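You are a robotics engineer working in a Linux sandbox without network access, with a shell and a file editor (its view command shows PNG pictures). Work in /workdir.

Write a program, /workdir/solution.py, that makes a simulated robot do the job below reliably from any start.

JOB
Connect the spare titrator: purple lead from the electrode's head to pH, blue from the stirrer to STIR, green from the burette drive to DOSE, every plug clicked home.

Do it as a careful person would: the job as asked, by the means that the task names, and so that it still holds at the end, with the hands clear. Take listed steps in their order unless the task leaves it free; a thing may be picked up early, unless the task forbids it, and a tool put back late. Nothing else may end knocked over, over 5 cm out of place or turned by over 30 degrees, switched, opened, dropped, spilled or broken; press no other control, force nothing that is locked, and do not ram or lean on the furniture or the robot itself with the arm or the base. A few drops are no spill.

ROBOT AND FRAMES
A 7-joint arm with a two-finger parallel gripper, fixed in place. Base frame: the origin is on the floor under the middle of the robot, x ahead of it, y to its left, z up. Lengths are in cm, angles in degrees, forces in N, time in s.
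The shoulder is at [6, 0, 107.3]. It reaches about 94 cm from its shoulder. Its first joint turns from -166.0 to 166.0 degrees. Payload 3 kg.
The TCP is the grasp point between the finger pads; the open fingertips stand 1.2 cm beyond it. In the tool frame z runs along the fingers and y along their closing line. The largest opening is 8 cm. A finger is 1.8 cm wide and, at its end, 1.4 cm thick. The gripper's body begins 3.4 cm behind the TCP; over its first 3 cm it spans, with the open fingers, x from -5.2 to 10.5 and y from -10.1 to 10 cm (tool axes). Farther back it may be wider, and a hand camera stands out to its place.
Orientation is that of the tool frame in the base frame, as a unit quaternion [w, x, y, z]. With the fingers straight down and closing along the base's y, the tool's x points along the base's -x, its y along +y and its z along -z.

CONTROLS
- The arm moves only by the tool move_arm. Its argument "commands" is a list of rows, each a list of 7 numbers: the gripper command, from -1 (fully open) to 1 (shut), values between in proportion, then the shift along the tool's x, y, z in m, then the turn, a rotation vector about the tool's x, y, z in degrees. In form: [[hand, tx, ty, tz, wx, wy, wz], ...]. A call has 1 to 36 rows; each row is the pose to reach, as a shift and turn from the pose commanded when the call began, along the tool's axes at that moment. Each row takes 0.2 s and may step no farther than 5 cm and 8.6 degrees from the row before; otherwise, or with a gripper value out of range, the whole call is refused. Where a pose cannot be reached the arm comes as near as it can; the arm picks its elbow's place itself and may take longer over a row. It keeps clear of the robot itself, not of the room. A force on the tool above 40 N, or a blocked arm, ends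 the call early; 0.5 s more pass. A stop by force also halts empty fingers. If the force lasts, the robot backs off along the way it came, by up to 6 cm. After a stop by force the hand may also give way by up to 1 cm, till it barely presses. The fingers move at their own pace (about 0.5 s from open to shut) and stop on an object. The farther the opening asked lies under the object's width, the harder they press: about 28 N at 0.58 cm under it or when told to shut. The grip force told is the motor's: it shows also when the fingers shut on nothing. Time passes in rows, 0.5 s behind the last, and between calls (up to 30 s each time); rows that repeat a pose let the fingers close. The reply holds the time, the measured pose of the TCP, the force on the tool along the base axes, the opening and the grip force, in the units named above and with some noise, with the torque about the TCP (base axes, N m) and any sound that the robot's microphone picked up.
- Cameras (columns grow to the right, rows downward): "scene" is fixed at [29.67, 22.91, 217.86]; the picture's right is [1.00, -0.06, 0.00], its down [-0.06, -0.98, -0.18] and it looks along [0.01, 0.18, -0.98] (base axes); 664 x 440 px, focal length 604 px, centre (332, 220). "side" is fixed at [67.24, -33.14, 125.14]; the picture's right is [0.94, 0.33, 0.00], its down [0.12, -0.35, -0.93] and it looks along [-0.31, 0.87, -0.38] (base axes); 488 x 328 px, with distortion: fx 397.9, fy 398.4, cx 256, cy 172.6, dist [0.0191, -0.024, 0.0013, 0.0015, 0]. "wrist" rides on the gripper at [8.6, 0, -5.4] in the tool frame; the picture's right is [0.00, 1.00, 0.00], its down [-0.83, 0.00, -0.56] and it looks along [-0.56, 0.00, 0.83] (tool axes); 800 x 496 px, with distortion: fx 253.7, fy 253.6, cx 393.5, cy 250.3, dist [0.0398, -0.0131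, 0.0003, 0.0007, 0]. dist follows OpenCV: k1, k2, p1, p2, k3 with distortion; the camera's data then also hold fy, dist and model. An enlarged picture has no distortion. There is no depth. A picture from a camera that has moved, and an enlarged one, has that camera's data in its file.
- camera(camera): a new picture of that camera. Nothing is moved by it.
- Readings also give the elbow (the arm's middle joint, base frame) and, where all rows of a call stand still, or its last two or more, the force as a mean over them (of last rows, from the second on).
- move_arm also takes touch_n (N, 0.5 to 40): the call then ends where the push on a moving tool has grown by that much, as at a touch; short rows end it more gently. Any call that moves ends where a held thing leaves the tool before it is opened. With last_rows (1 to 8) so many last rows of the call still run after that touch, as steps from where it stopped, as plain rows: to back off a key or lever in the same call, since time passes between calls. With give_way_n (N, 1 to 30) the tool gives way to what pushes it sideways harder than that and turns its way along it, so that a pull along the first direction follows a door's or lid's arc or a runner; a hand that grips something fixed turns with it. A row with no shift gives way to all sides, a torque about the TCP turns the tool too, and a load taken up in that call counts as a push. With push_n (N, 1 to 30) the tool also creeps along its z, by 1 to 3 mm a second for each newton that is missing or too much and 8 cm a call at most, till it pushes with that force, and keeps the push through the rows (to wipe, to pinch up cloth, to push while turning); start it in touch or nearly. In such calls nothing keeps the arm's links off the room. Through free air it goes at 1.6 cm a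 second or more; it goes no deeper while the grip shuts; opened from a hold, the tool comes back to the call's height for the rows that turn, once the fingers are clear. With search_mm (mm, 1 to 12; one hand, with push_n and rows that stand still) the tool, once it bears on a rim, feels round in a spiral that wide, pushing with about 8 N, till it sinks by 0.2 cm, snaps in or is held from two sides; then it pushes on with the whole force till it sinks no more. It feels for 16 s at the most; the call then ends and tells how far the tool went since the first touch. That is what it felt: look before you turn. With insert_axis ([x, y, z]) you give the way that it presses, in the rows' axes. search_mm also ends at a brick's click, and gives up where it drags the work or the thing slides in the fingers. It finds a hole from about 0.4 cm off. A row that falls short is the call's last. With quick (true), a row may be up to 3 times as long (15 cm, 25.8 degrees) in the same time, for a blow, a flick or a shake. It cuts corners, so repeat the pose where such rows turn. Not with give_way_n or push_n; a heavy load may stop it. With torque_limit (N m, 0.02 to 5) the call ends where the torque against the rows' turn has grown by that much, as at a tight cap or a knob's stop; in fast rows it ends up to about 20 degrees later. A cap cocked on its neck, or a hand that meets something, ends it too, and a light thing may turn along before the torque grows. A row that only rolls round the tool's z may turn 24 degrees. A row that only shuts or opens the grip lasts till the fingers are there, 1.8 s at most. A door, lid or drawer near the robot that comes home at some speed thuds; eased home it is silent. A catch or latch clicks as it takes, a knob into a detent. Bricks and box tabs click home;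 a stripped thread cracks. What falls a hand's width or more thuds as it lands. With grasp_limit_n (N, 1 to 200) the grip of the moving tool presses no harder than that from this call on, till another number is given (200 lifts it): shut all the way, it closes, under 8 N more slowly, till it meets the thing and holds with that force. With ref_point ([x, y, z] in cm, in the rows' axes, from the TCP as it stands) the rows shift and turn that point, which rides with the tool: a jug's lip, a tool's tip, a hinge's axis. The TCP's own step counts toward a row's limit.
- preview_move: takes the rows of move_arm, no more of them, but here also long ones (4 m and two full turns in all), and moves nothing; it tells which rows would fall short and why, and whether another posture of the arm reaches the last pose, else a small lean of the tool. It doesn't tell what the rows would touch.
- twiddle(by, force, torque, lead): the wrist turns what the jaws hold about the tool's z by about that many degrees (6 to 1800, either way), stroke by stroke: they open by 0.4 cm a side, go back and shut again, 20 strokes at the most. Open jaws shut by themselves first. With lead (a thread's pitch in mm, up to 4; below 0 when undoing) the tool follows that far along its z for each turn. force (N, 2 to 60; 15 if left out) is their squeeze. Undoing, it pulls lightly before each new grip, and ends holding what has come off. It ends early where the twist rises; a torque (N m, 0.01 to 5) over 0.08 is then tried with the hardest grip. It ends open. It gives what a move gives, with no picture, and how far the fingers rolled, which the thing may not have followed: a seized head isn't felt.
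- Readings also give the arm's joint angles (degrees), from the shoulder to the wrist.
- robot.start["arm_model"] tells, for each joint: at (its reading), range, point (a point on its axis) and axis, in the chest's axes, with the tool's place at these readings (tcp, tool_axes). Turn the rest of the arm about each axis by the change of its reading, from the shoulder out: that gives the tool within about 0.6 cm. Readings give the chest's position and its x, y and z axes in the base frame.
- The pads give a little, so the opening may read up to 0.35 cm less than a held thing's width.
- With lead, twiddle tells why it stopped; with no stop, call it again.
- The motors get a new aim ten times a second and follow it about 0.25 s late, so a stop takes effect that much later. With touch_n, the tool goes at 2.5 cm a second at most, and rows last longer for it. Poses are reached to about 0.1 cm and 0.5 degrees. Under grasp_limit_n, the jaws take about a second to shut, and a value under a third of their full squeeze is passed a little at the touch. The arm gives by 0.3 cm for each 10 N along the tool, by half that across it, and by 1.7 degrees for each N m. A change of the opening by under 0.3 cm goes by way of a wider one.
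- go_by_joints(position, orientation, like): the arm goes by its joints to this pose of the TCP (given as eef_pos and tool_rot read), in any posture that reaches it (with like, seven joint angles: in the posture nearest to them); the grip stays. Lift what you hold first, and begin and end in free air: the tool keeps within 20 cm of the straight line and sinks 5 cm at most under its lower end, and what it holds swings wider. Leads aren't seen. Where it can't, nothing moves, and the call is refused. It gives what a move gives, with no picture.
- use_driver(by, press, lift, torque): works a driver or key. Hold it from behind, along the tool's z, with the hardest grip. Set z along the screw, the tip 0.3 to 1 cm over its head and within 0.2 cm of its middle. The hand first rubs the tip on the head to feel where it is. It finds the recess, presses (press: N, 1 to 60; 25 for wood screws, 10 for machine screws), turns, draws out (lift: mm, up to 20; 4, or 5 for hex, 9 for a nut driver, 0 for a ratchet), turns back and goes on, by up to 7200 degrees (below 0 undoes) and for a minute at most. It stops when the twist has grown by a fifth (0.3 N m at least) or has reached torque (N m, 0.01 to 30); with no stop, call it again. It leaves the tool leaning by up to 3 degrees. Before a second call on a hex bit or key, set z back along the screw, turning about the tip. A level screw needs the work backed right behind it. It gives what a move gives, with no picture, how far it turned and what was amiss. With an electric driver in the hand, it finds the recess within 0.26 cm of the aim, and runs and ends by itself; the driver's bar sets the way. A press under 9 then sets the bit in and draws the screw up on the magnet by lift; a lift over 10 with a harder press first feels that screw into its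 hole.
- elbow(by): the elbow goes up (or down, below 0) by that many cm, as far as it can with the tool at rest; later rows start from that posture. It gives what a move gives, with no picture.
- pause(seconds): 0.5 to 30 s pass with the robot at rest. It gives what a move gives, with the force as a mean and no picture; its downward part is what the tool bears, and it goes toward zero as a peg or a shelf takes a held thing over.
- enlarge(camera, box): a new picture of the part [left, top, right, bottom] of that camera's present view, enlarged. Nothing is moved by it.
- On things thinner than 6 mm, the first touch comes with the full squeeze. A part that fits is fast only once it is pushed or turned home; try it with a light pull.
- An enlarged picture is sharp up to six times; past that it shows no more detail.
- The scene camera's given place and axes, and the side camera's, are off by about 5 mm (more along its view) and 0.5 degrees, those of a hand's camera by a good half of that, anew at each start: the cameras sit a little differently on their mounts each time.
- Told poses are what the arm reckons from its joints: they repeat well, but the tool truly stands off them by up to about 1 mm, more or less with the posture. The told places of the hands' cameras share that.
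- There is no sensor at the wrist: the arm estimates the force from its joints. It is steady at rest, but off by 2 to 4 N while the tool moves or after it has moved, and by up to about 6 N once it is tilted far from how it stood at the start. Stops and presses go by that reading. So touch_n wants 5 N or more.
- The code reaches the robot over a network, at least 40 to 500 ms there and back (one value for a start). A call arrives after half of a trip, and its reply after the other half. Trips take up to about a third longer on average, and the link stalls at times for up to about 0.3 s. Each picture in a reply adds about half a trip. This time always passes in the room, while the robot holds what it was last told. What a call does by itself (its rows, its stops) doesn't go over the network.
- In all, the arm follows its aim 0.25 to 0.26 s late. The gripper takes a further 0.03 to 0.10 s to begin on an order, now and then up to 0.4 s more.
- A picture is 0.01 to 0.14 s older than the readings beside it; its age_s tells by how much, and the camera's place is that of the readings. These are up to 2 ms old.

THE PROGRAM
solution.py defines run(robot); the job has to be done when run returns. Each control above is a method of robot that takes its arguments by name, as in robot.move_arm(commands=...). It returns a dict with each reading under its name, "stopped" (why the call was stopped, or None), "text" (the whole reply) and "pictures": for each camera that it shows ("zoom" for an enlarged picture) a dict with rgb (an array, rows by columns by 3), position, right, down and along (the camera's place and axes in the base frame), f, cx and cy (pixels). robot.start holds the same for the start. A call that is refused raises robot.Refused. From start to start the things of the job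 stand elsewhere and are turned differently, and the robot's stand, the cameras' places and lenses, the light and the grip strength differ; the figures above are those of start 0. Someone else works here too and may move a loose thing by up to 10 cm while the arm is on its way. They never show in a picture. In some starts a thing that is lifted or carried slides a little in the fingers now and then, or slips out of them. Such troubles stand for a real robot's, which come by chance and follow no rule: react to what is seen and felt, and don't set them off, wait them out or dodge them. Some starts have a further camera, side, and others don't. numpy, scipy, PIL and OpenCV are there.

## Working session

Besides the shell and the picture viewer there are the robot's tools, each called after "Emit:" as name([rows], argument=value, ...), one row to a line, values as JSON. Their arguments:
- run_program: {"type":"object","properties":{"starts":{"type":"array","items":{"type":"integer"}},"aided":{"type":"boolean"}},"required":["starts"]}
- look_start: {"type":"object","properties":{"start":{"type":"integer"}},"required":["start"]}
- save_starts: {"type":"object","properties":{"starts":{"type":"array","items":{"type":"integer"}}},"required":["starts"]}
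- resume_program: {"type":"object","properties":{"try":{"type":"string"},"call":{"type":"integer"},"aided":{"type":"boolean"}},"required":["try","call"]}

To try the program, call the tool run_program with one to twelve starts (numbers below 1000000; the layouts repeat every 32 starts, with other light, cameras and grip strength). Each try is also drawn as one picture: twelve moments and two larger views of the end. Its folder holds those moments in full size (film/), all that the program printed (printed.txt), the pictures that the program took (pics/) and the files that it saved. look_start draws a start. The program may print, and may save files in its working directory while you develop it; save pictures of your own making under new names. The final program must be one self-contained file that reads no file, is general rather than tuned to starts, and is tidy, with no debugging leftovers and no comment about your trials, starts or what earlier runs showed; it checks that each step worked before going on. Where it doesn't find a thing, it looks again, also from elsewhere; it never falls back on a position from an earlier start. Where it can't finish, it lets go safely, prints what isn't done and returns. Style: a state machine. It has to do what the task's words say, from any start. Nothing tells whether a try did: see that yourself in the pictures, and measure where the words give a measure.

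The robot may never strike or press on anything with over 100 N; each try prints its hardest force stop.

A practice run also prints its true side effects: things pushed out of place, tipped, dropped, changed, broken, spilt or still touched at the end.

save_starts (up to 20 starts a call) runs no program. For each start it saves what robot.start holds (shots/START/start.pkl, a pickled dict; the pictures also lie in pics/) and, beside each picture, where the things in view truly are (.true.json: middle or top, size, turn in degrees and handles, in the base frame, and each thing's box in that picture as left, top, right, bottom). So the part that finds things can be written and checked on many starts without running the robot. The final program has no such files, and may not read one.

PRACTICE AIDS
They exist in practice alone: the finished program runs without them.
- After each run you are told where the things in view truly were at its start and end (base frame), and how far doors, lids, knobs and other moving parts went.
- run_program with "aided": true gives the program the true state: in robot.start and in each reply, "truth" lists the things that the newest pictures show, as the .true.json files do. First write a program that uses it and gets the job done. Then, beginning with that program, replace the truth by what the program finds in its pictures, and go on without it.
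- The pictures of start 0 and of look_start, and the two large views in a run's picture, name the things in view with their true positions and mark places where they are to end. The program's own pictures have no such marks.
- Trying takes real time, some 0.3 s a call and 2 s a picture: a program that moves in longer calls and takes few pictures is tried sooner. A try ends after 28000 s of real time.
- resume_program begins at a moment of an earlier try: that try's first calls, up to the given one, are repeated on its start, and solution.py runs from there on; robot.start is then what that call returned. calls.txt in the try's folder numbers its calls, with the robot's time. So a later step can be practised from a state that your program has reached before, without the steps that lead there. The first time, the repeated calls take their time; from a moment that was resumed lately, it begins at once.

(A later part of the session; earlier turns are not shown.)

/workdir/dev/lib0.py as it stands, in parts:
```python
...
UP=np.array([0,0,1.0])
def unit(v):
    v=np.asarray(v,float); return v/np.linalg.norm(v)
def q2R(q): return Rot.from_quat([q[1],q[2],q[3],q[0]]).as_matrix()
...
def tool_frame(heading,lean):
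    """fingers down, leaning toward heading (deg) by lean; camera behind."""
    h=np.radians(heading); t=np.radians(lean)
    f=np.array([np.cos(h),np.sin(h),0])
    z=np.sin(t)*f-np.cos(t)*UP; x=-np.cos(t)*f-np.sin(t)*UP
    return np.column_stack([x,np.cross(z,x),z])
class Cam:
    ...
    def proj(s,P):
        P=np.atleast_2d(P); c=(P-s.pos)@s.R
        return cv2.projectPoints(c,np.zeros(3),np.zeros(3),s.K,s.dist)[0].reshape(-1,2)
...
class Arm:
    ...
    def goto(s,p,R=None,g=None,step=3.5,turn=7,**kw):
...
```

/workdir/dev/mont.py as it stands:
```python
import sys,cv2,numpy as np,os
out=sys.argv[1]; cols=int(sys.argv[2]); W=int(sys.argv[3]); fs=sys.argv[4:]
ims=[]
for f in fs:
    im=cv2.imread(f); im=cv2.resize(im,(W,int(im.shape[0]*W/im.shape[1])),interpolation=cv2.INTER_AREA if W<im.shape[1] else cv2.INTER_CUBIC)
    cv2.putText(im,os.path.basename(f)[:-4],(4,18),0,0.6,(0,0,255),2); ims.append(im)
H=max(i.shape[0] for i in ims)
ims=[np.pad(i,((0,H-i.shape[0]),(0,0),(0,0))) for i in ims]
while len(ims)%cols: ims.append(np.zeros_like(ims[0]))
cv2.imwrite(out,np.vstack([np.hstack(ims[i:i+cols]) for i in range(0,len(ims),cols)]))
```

View /workdir/view/a.png

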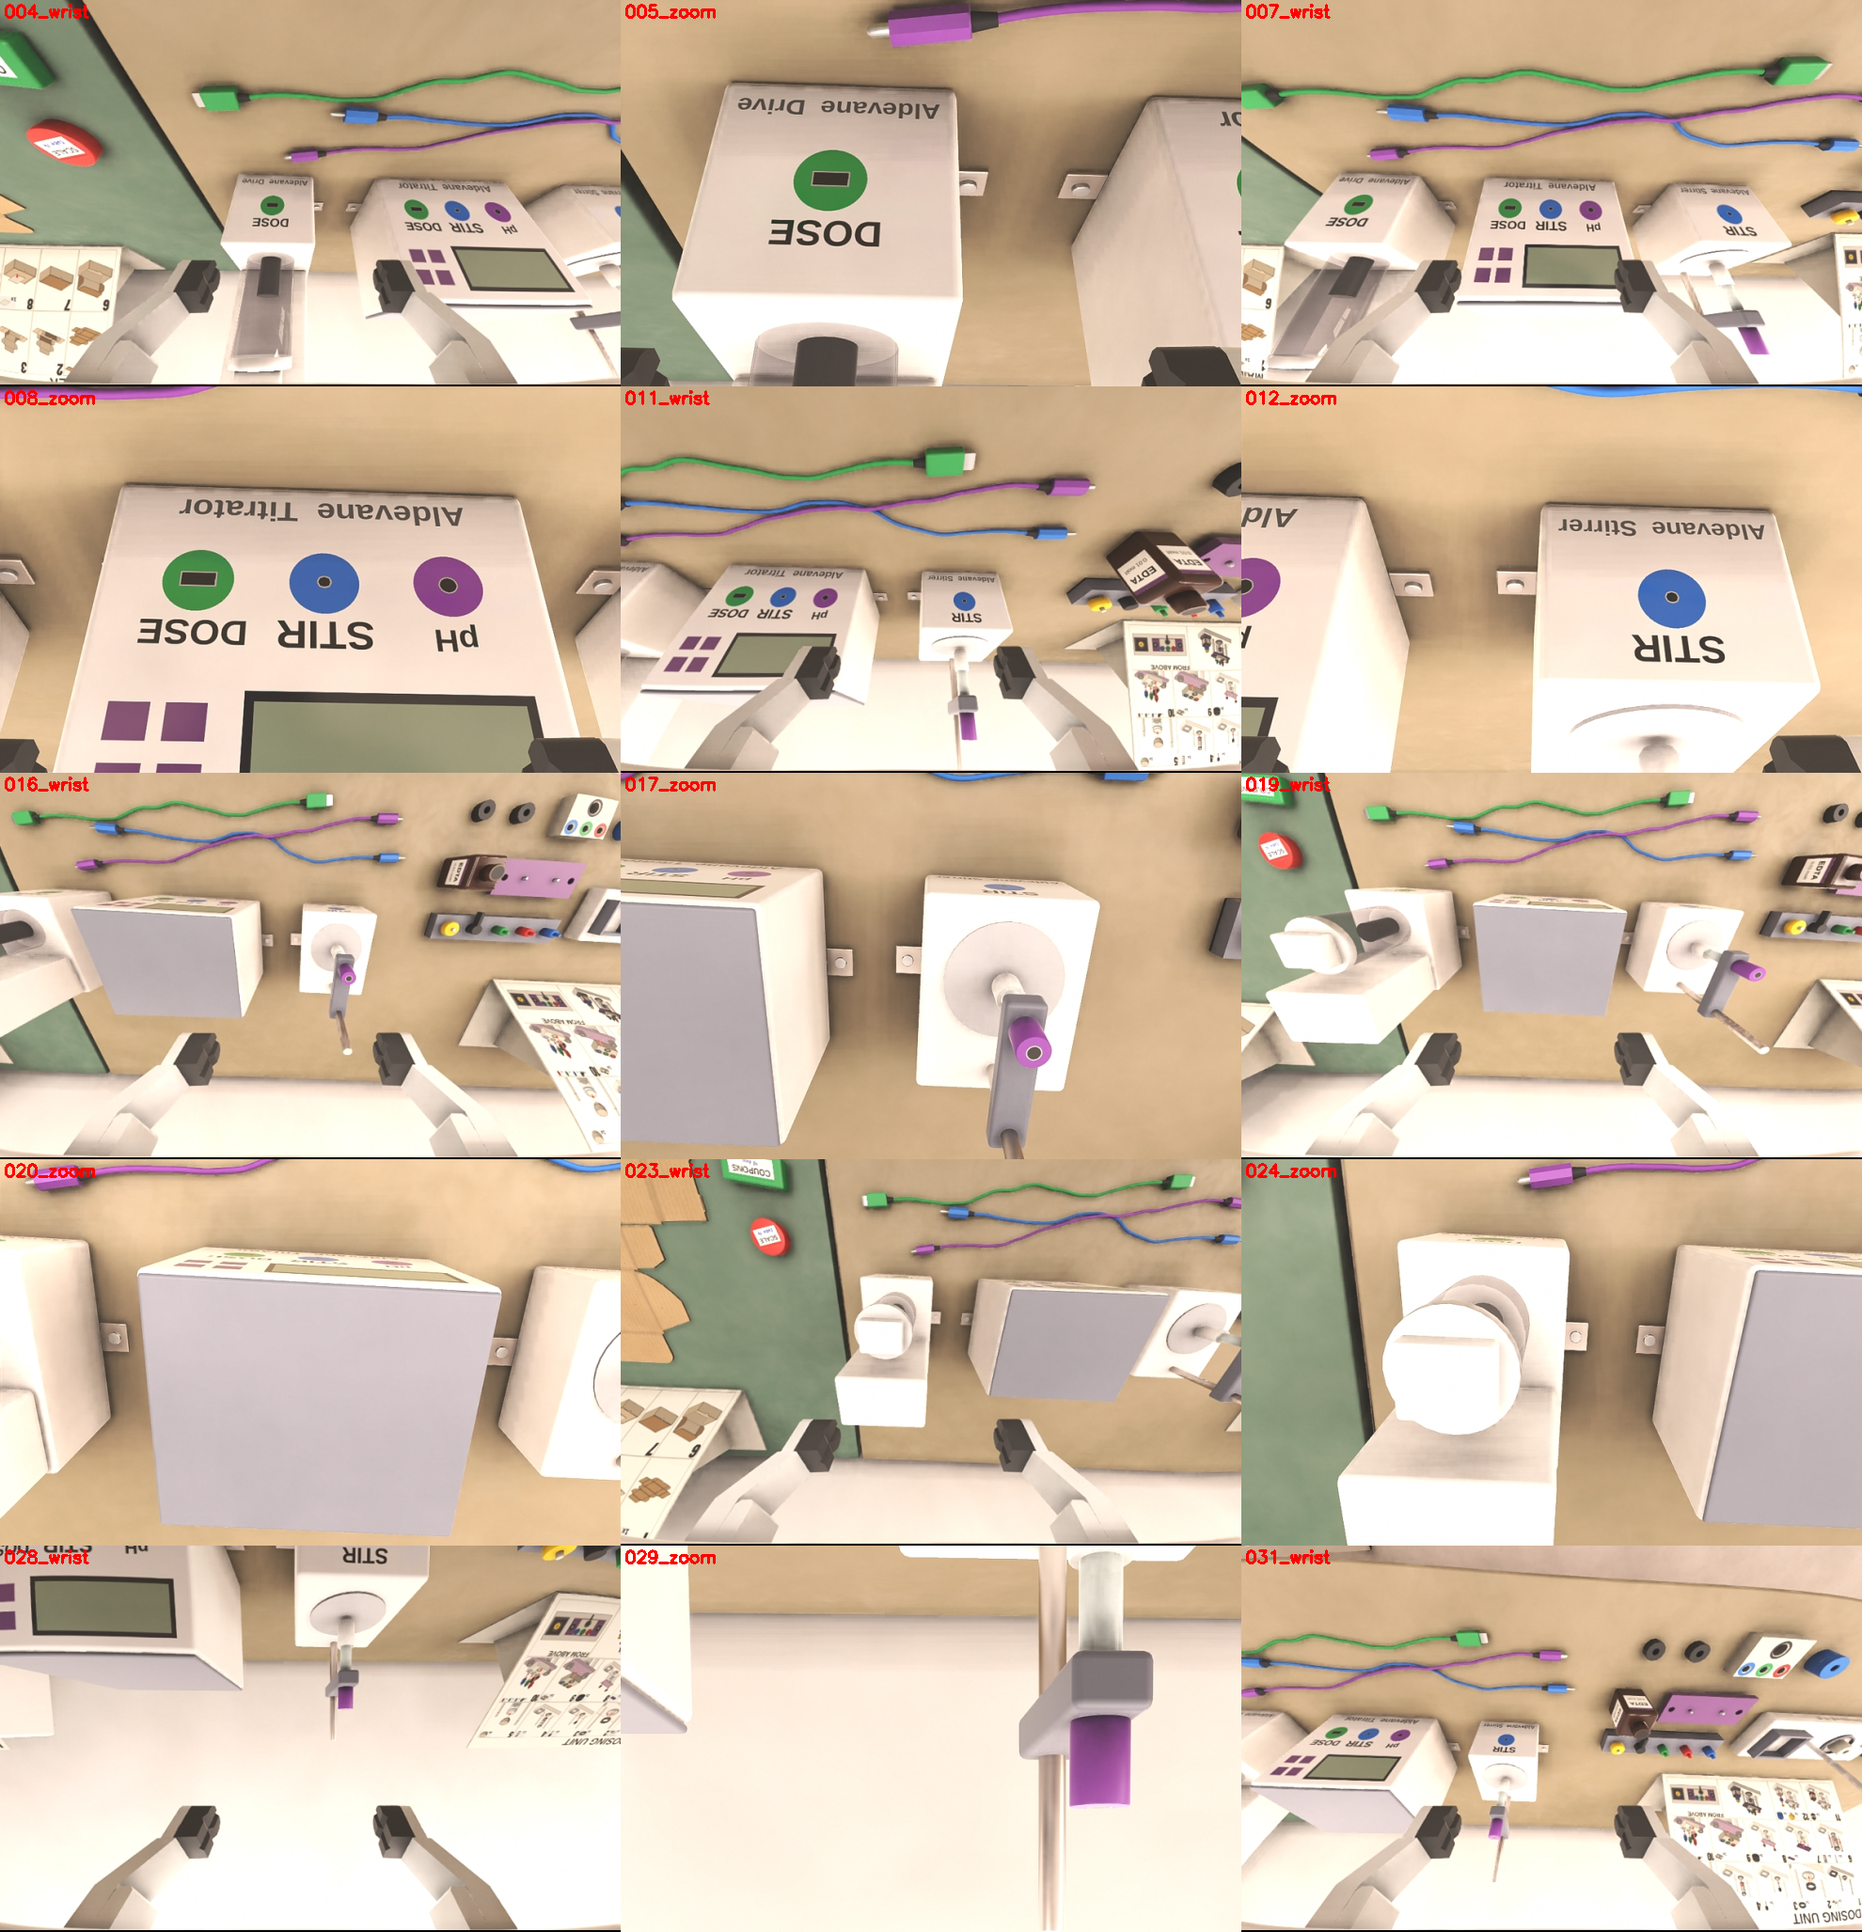

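```bash
cd /workdir; cat > dev/tri0.py <<'E'
import sys; sys.path.insert(0,'dev')
from lib0 import *
S=pickle.load(open('runs/008_start0/shots.pkl','rb'))
def ray(x,y):
    i=int(y//392)*3+int(x//629.33); c=Cam(S[i][1]); k=800/629.33
    return c.pos,c.ray([(x%629.33)*k,(y%392)*k])[0]
def tri(*pts):
    A=np.zeros((3,3));b=np.zeros(3)
    rs=[ray(*p) for p in pts]
    for o,d in rs: M=np.eye(3)-np.outer(d,d);A+=M;b+=M@o
    X=np.linalg.solve(A,b); return X,max(np.linalg.norm(np.cross(X-o,d)) for o,d in rs)
def pl(p,z=74):
    o,d=ray(*p); return o+d*(z-o[2])/d[2],0
a=pl((125,492))[0];b=pl((525,503))[0]; O=(a+b)/2; l=unit(b-a); f=np.array([l[1],-l[0],0]); print(O,np.degrees(np.arctan2(f[1],f[0])))
def show(n,r): X,e=r; print(n,np.round([(X-O)@l,(X-O)@f,X[2]-74],2),round(e,2))
show('tb r',pl((125,492)));show('tb l',pl((525,503)))
for n,p,q in [('tt fr',(141,1293),(73,922)),('tt fl',(507,1310),(236,931)),('tt bl',(457,1557),(244,1032)),('tt br',(165,1545),(116,1027))]: show(n,tri(p,q))
show('dose',tri((201,588),(422,212),(749,604)));show('stir',tri((328,592),(463,214),(793,605)));show('ph',tri((454,595),(504,215),(836,606)))
show('sb',pl((1563,511)));show('sb',pl((1800,517)));show('sring',tri((1695,606),(1753,218)))
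show('st',tri((1553,690),(936,905)));show('st',tri((1846,697),(1115,915)));show('stb',pl((930,1100),81));show('stb',pl((1079,1106),81))
show('el',tri((1048,1068),(1783,989),(1115,1830)));show('rod',tri((352,1066),(1789,1065)))
show('db',pl((740,84)));show('db',pl((968,90)));show('dring',tri((842,182),(1377,208)))
show('dt',tri((682,300),(1417,1260)));show('dt',tri((976,303),(1591,1261)))
show('cap',tri((1470,1400),(1322,960)));show('tower',tri((1357,1502),(1287,1020)))
show('edta',tri((503,885),(1667,1752)))
show('edge',pl((1260,1575)));show('edge',pl((1885,1622)));show('redge',pl((845,1300)));show('redge',pl((872,1478)))
for n,p in [('g',[22.2,56.5,74.6]),('g',[56.8,27.9,74.6]),('b',[18,70.3,74.7]),('b',[48.7,37.3,74.7]),('p',[15.6,65.4,74.7]),('p',[55.8,37.7,74.7]),('nut',[4.5,74.5,74.8]),('edta',[11.2,79.8,78.4]),('vent',[16.9,86.5,76.8])]: show(n,(np.array(p),0))
E
python3 dev/tri0.py
```

```text
[46.2928348  54.17737723 74.        ] 45.450336245635654
tb r [-9.09  0.    0.  ] 0
tb l [9.09 0.   0.  ] 0
tt fr [-8.78 -0.27 15.41] 0.02
tt fl [ 8.8  -0.17 15.13] 0.05
tt bl [ 8.57 14.06 15.73] 0.01
tt br [-8.65 13.71 15.93] 0.1
dose [-5.07 -0.78  5.39] 0.05
stir [-0.11 -0.71  5.42] 0.06
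ph [ 4.89 -0.68  5.41] 0.05
sb [16.98  0.2   0.  ] 0
sb [28.21  0.18  0.  ] 0
sring [22.47 -0.39  5.37] 0.06
st [16.78 -0.31  9.02] 0.1
st [27.88 -0.2   9.06] 0.03
stb [16.94 14.83  7.  ] 0
stb [28.65 14.88  7.  ] 0
el [22.5   5.2  19.21] 0.08
rod [22.28 11.73 23.34] 0.01
db [-27.53  -0.18   0.  ] 0
db [-17.57  -0.23   0.  ] 0
dring [-22.52  -0.9    5.45] 0.05
dt [-27.47  -0.55  10.02] 0.0
dt [-17.59  -0.89  10.09] 0.02
cap [-22.4    3.51  21.3 ] 0.18
tower [-27.22   8.75  22.01] 0.58
edta [43.45 -6.27  7.68] 0.09
edge [ -5.38 -22.83   0.  ] 0
edge [ 66.8  -21.72   0.  ] 0
redge [-35.57   1.05   0.  ] 0
redge [-35.13  47.33   0.  ] 0
g [ 18.8  -15.25   0.6 ] 0
g [-25.92 -11.36   0.6 ] 0
b [31.47 -8.36  0.7 ] 0
b [-13.56 -10.34   0.7 ] 0
p [ 29.75 -13.53   0.7 ] 0
p [-18.33  -5.07   0.7 ] 0
nut [ 44.04 -14.84   0.8 ] 0
edta [42.98 -6.36  4.4 ] 0
vent [43.62  2.41  2.8 ] 0
```

```bash
cd /workdir; cat > dev/explore4.py <<'E'
def run(robot):
    a=Arm(robot); shots=[]
    def shot(tag,cam='wrist'):
        o=robot.camera(camera=cam); pic=o['pictures'][cam]; shots.append((tag,pic,a.p.copy(),a.R.copy(),o.get('truth'))); return pic
    def zoom(pic,P,half,tag,cam='wrist'):
        u,v=Cam(pic).proj(P)[0]; H,Wd=pic['rgb'].shape[:2]
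        u=np.clip(u,half,Wd-1-half); v=np.clip(v,half*.62+1,H-2-half*.62)
        o=robot.enlarge(camera=cam,box=[int(u-half),int(v-half*0.62),int(u+half),int(v+half*0.62)])
        shots.append((tag,o['pictures']['zoom'],a.p.copy(),a.R.copy(),o.get('truth')))
    def st(t): o=a.o; print(t,o['clock'],o['eef_pos'],o['ft_force'],o['grip_width'],o['grip_force'],o['joint angles'],o['stopped'],[l for l in o['text'].split('\n') if 'sound' in l or 'click' in l])
    O=np.array([46.29,54.18,74]); h=np.radians(45.4); f=np.array([np.cos(h),np.sin(h),0]); l=np.array([-f[1],f[0],0])
    W=lambda lat,fw,z:O+lat*l+fw*f+z*UP
    c=np.array([15.6,65.4,74.7]); hd=136; ax=np.array([np.cos(np.radians(hd)),np.sin(np.radians(hd)),0])
    R=tool_frame(hd,31)
    a.goto(W(10,-16,33),tool_frame(80,0))
    G=c-0.9*ax; G[2]=74+1.65
    a.goto(G+[0,0,15],R,g=0.2)
    a.goto(G+[0,0,6],R); p=shot('above'); zoom(p,c,66,'abovez')
    a.goto(G+[0,0,1],R); a.goto(G,R,touch_n=6); st('down'); p=shot('at'); zoom(p,c,66,'atz')
    a.goto(G,R,g=1); st('shut')
    a.goto(G+[0,0,6],R); st('lift'); p=shot('held'); zoom(p,c+[0,0,6],66,'heldz')
    p=shot('s','side'); zoom(p,a.p,60,'sz','side')
    a.goto(W(15,-14,10),tool_frame(90,31))
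    a.goto(W(5,-8,6.2),tool_frame(45.4,31)); st('front'); p=shot('front'); zoom(p,a.p,66,'frontz')
    p=shot('s','side'); zoom(p,a.p,120,'sz','side')
    a.goto(W(5,-8,9.2)); st('front'); p=shot('front'); zoom(p,a.p,100,'frontz')
    pickle.dump(shots,open('shots.pkl','wb'))
E
cat dev/lib0.py dev/explore4.py > solution.py
```

```text
(no output)
```

Emit:
run_program(starts=[0], aided=true)

```text
start 0: the program ran to its end; ended at 29 s after 24 calls; force stops 0; side effects: leads purplea is still touched; picture: runs/009_start0/film.png
truly, at the start (base frame, cm): green lead middle [39.6, 42.4, 74.3]; green plug middle [22.2, 56.5, 74.6], turned 50.0 degrees; green plug middle [56.8, 27.9, 74.6], turned -130.0 degrees; blue lead middle [33.4, 53.9, 74.3]; blue plug middle [18.0, 70.3, 74.7], turned 47.0 degrees; blue plug middle [48.7, 37.3, 74.7], turned -137.0 degrees; purple lead middle [35.6, 51.5, 74.4]; purple plug middle [15.6, 65.4, 74.7], turned 46.0 degrees; purple plug middle [55.8, 37.7, 74.7], turned -125.0 degrees; white flask middle [62.0, 7.2, 74.9], turned -37.0 degrees; green case middle [67.4, 13.6, 74.8], turned -51.0 degrees
truly, at the end (base frame, cm): green lead middle [39.6, 42.4, 74.3]; green plug middle [22.2, 56.5, 74.6], turned 50.0 degrees; green plug middle [56.8, 27.9, 74.6], turned -130.0 degrees; blue lead middle [33.4, 53.8, 74.3]; blue plug middle [18.1, 70.3, 74.7], turned 47.0 degrees; blue plug middle [48.7, 37.2, 74.7], turned -135.0 degrees; purple lead middle [44.0, 42.0, 76.4]; purple plug middle [37.7, 52.6, 81.9], turned -45.0 degrees; purple plug middle [63.1, 33.5, 74.7], turned -137.0 degrees; square titrant bottle middle [11.2, 79.8, 78.4], turned -45.0 degrees; vent filter middle [16.9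, 86.5, 76.8], turned -45.0 degrees; head thumb nut middle [4.5, 74.5, 74.8], turned -45.0 degrees; valve lever middle [13.0, 88.8, 76.3], turned -45.0 degrees
down 12.3 [16.25, 64.82, 75.98] [0.0, 0.0, 1.5] 3.23 0.0 [43.1, 52.6, 35.9, 110.4, 5.8, 12.4, -77.3] stopped in row 1: the force on the tool changed by as much as was asked; the commanded pose now lies on the row's line, as far along as the tool got []
shut 15.0 [16.24, 64.8, 75.93] [-0.5, 2.5, 6.4] 1.28 27.9 [43.4, 52.5, 35.7, 110.4, 5.6, 12.3, -77.1] None []
lift 16.3 [16.37, 64.67, 81.3] [1.4, 0.2, 1.5] 1.28 27.7 [39.2, 46.2, 39.9, 113.7, 6.9, 15.9, -75.7] None []
front 23.6 [37.07, 51.98, 80.3] [0.0, -0.2, -0.9] 1.28 27.8 [67.2, 37.1, 3.5, 122.9, 59.0, -17.1, -37.5] None []
front 27.2 [37.14, 51.96, 83.16] [-0.4, 0.5, 0.0] 1.28 27.9 [77.4, 33.1, -7.1, 124.0, 63.8, -11.2, -38.8] None []
```

```bash
cd /workdir; python3 dev/mont.py view/a.png 3 600 $(ls runs/009_start0/pics/*.png | grep -v -e 000_ -e side)
```

```text
(no output)
```

View /workdir/view/a.png

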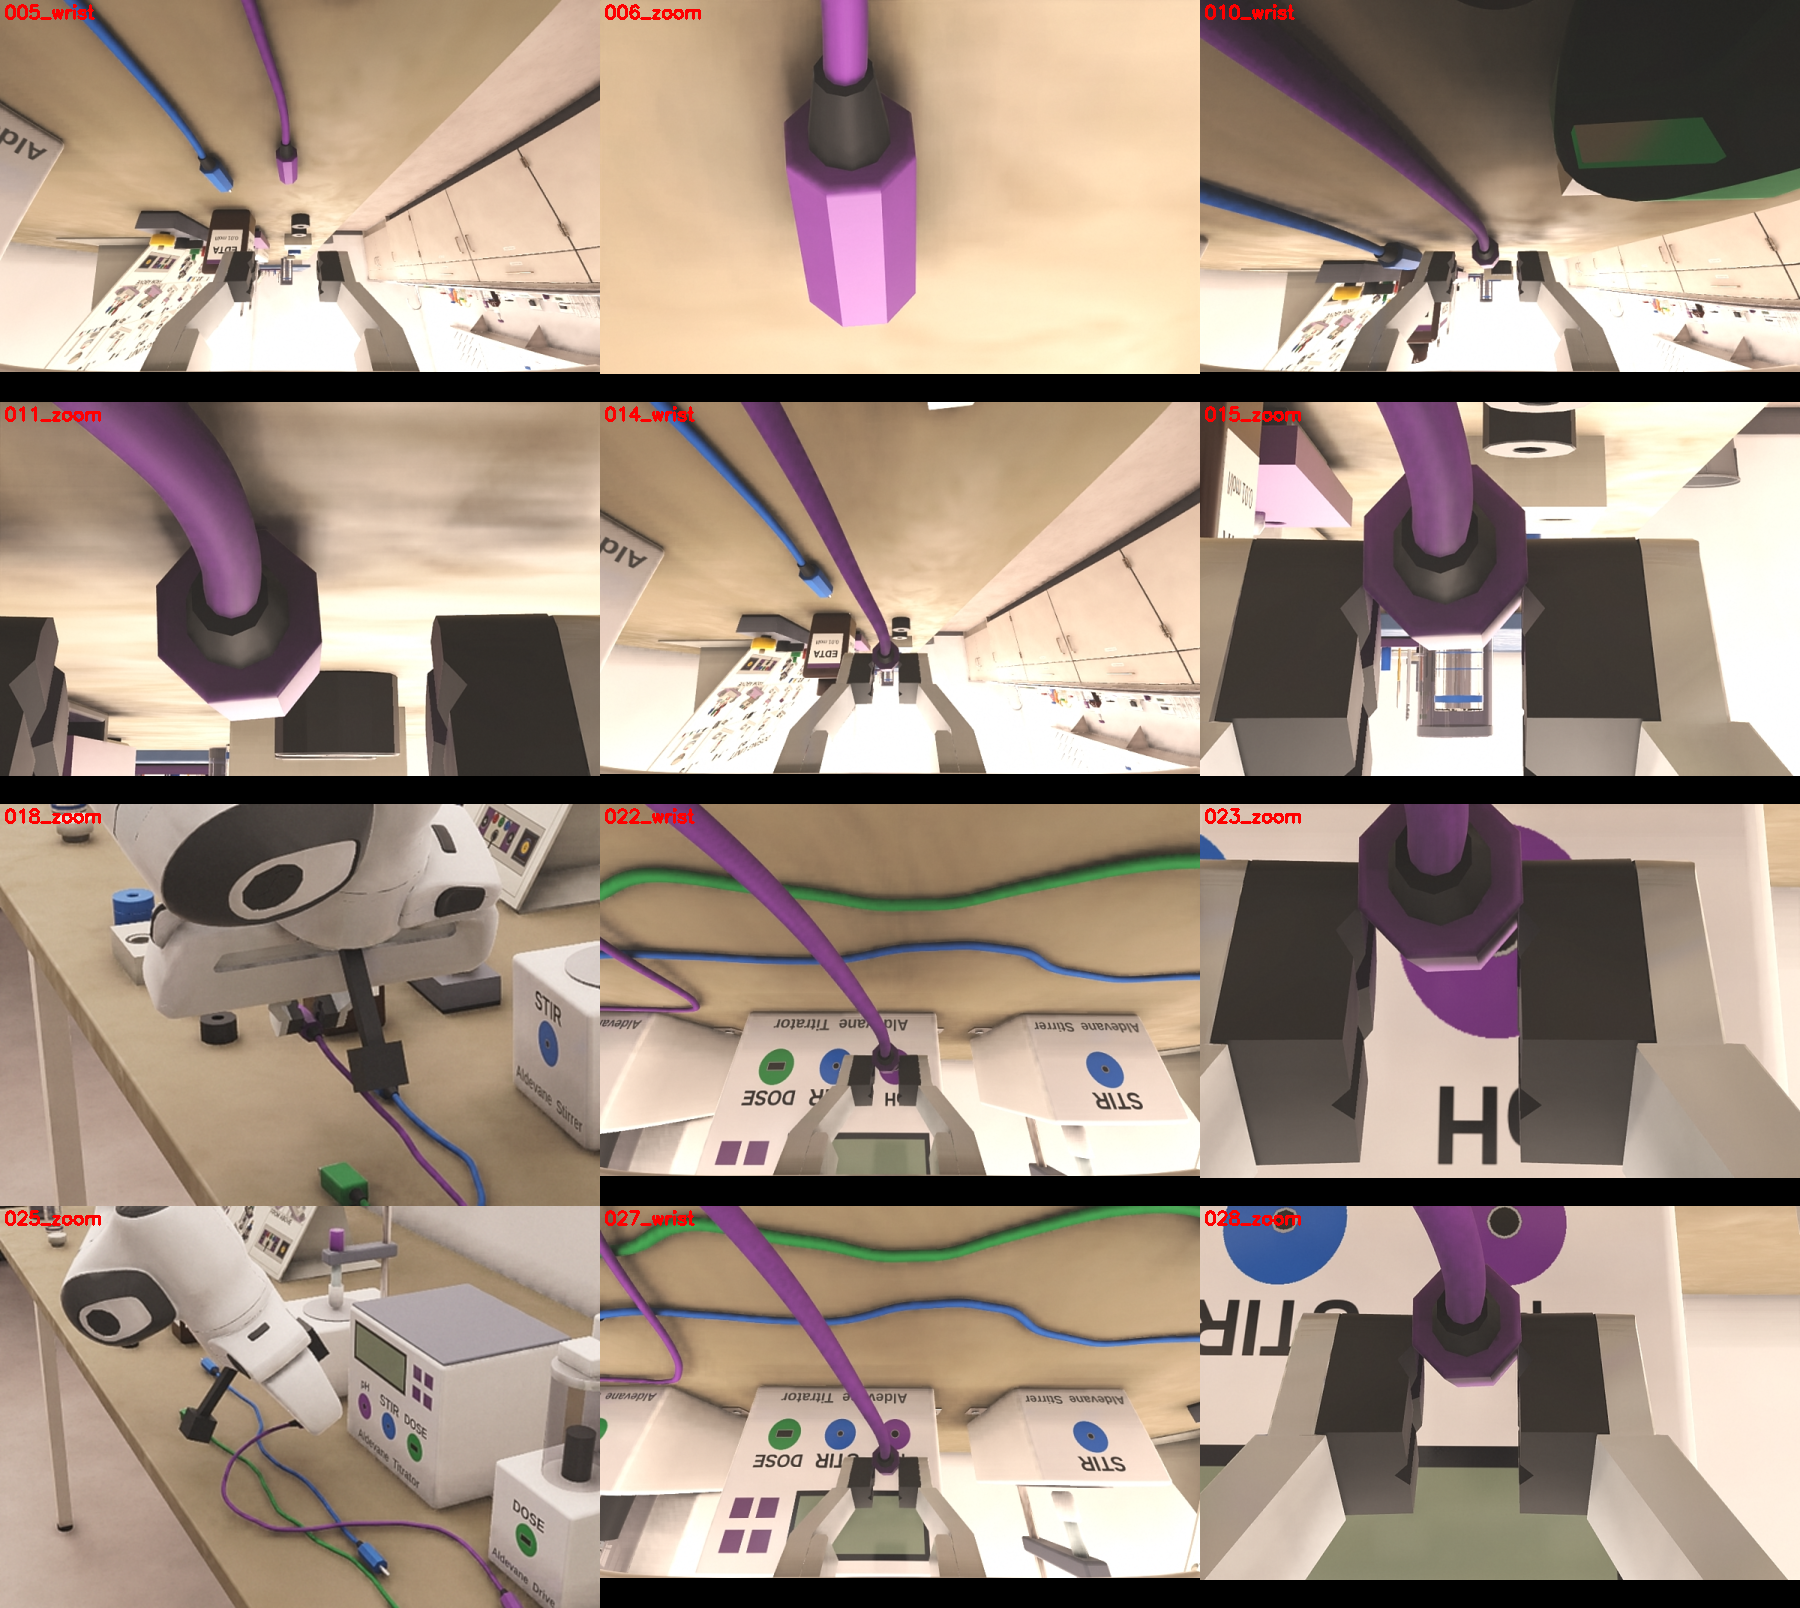

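```bash
cd /workdir; which gcc cc g++; python3 - <<'E'
import cv2,numpy as np
ims=[]
for s in range(32):
    im=cv2.imread(f'shots/{s}/pics/000_wrist.png'); im=cv2.resize(im,(320,198),interpolation=cv2.INTER_AREA); cv2.putText(im,str(s),(3,15),0,.5,(0,0,255),2); ims.append(im)
ims+=[np.zeros_like(ims[0])]*4
cv2.imwrite('view/a.png',np.vstack([np.hstack(ims[i:i+6]) for i in range(0,36,6)]))
E
```

```text
which: no gcc in (/usr/local/sbin:/usr/local/bin:/usr/sbin:/usr/bin:/sbin:/bin)
which: no cc in (/usr/local/sbin:/usr/local/bin:/usr/sbin:/usr/bin:/sbin:/bin)
which: no g++ in (/usr/local/sbin:/usr/local/bin:/usr/sbin:/usr/bin:/sbin:/bin)
```

View /workdir/view/a.png

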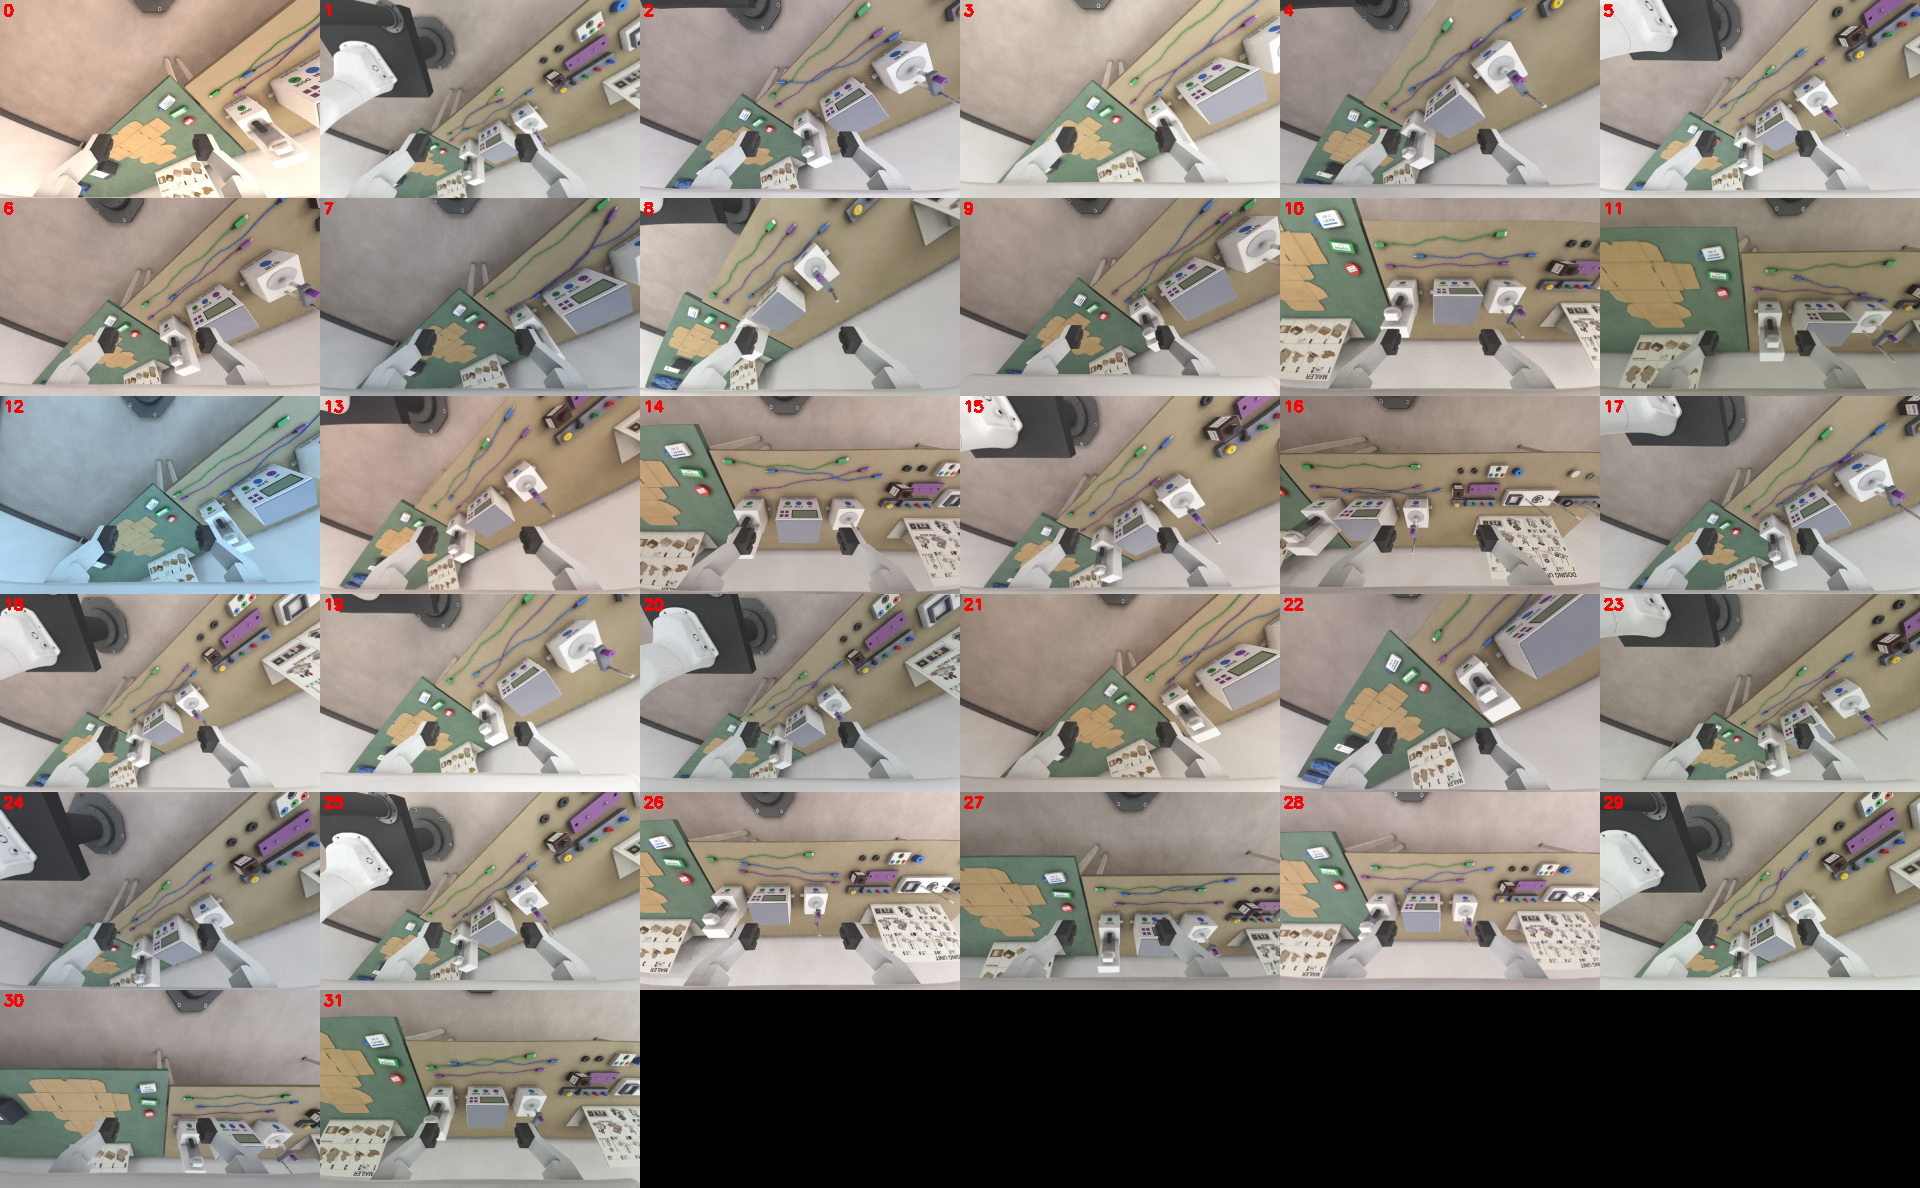

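```bash
cd /workdir; cat > dev/padview.py <<'E'
import sys; sys.path.insert(0,'dev')
from lib0 import *
ims=[]
for s in (3,12,14):
    d=pickle.load(open(f'shots/{s}/start.pkl','rb')); c=Cam(d['pictures']['wrist']); R=q2R(d['tool_rot']); p=np.array(d['eef_pos'])
    x0,y0,k=465,320,6
    im=cv2.resize(np.ascontiguousarray(c.rgb[y0:y0+110,x0:x0+105,::-1]),None,fx=k,fy=k,interpolation=cv2.INTER_CUBIC)
    im=(255*(im/255.)**0.6).astype(np.uint8)
    V=np.array([[x,y,z] for x in(-.9,.9) for y in(4,4.95) for z in(-.6,1.2)]); uv=(c.proj(p+V@R.T)-[x0,y0]+.5)*k
    for i in range(8):
        for j in range(i):
            if bin(i^j).count('1')==1: cv2.line(im,tuple(uv[i].astype(int)),tuple(uv[j].astype(int)),(0,0,255),1)
    ims.append(im)
cv2.imwrite('view/a.png',np.hstack(ims))
E
python3 dev/padview.py
```

```text
(no output)
```

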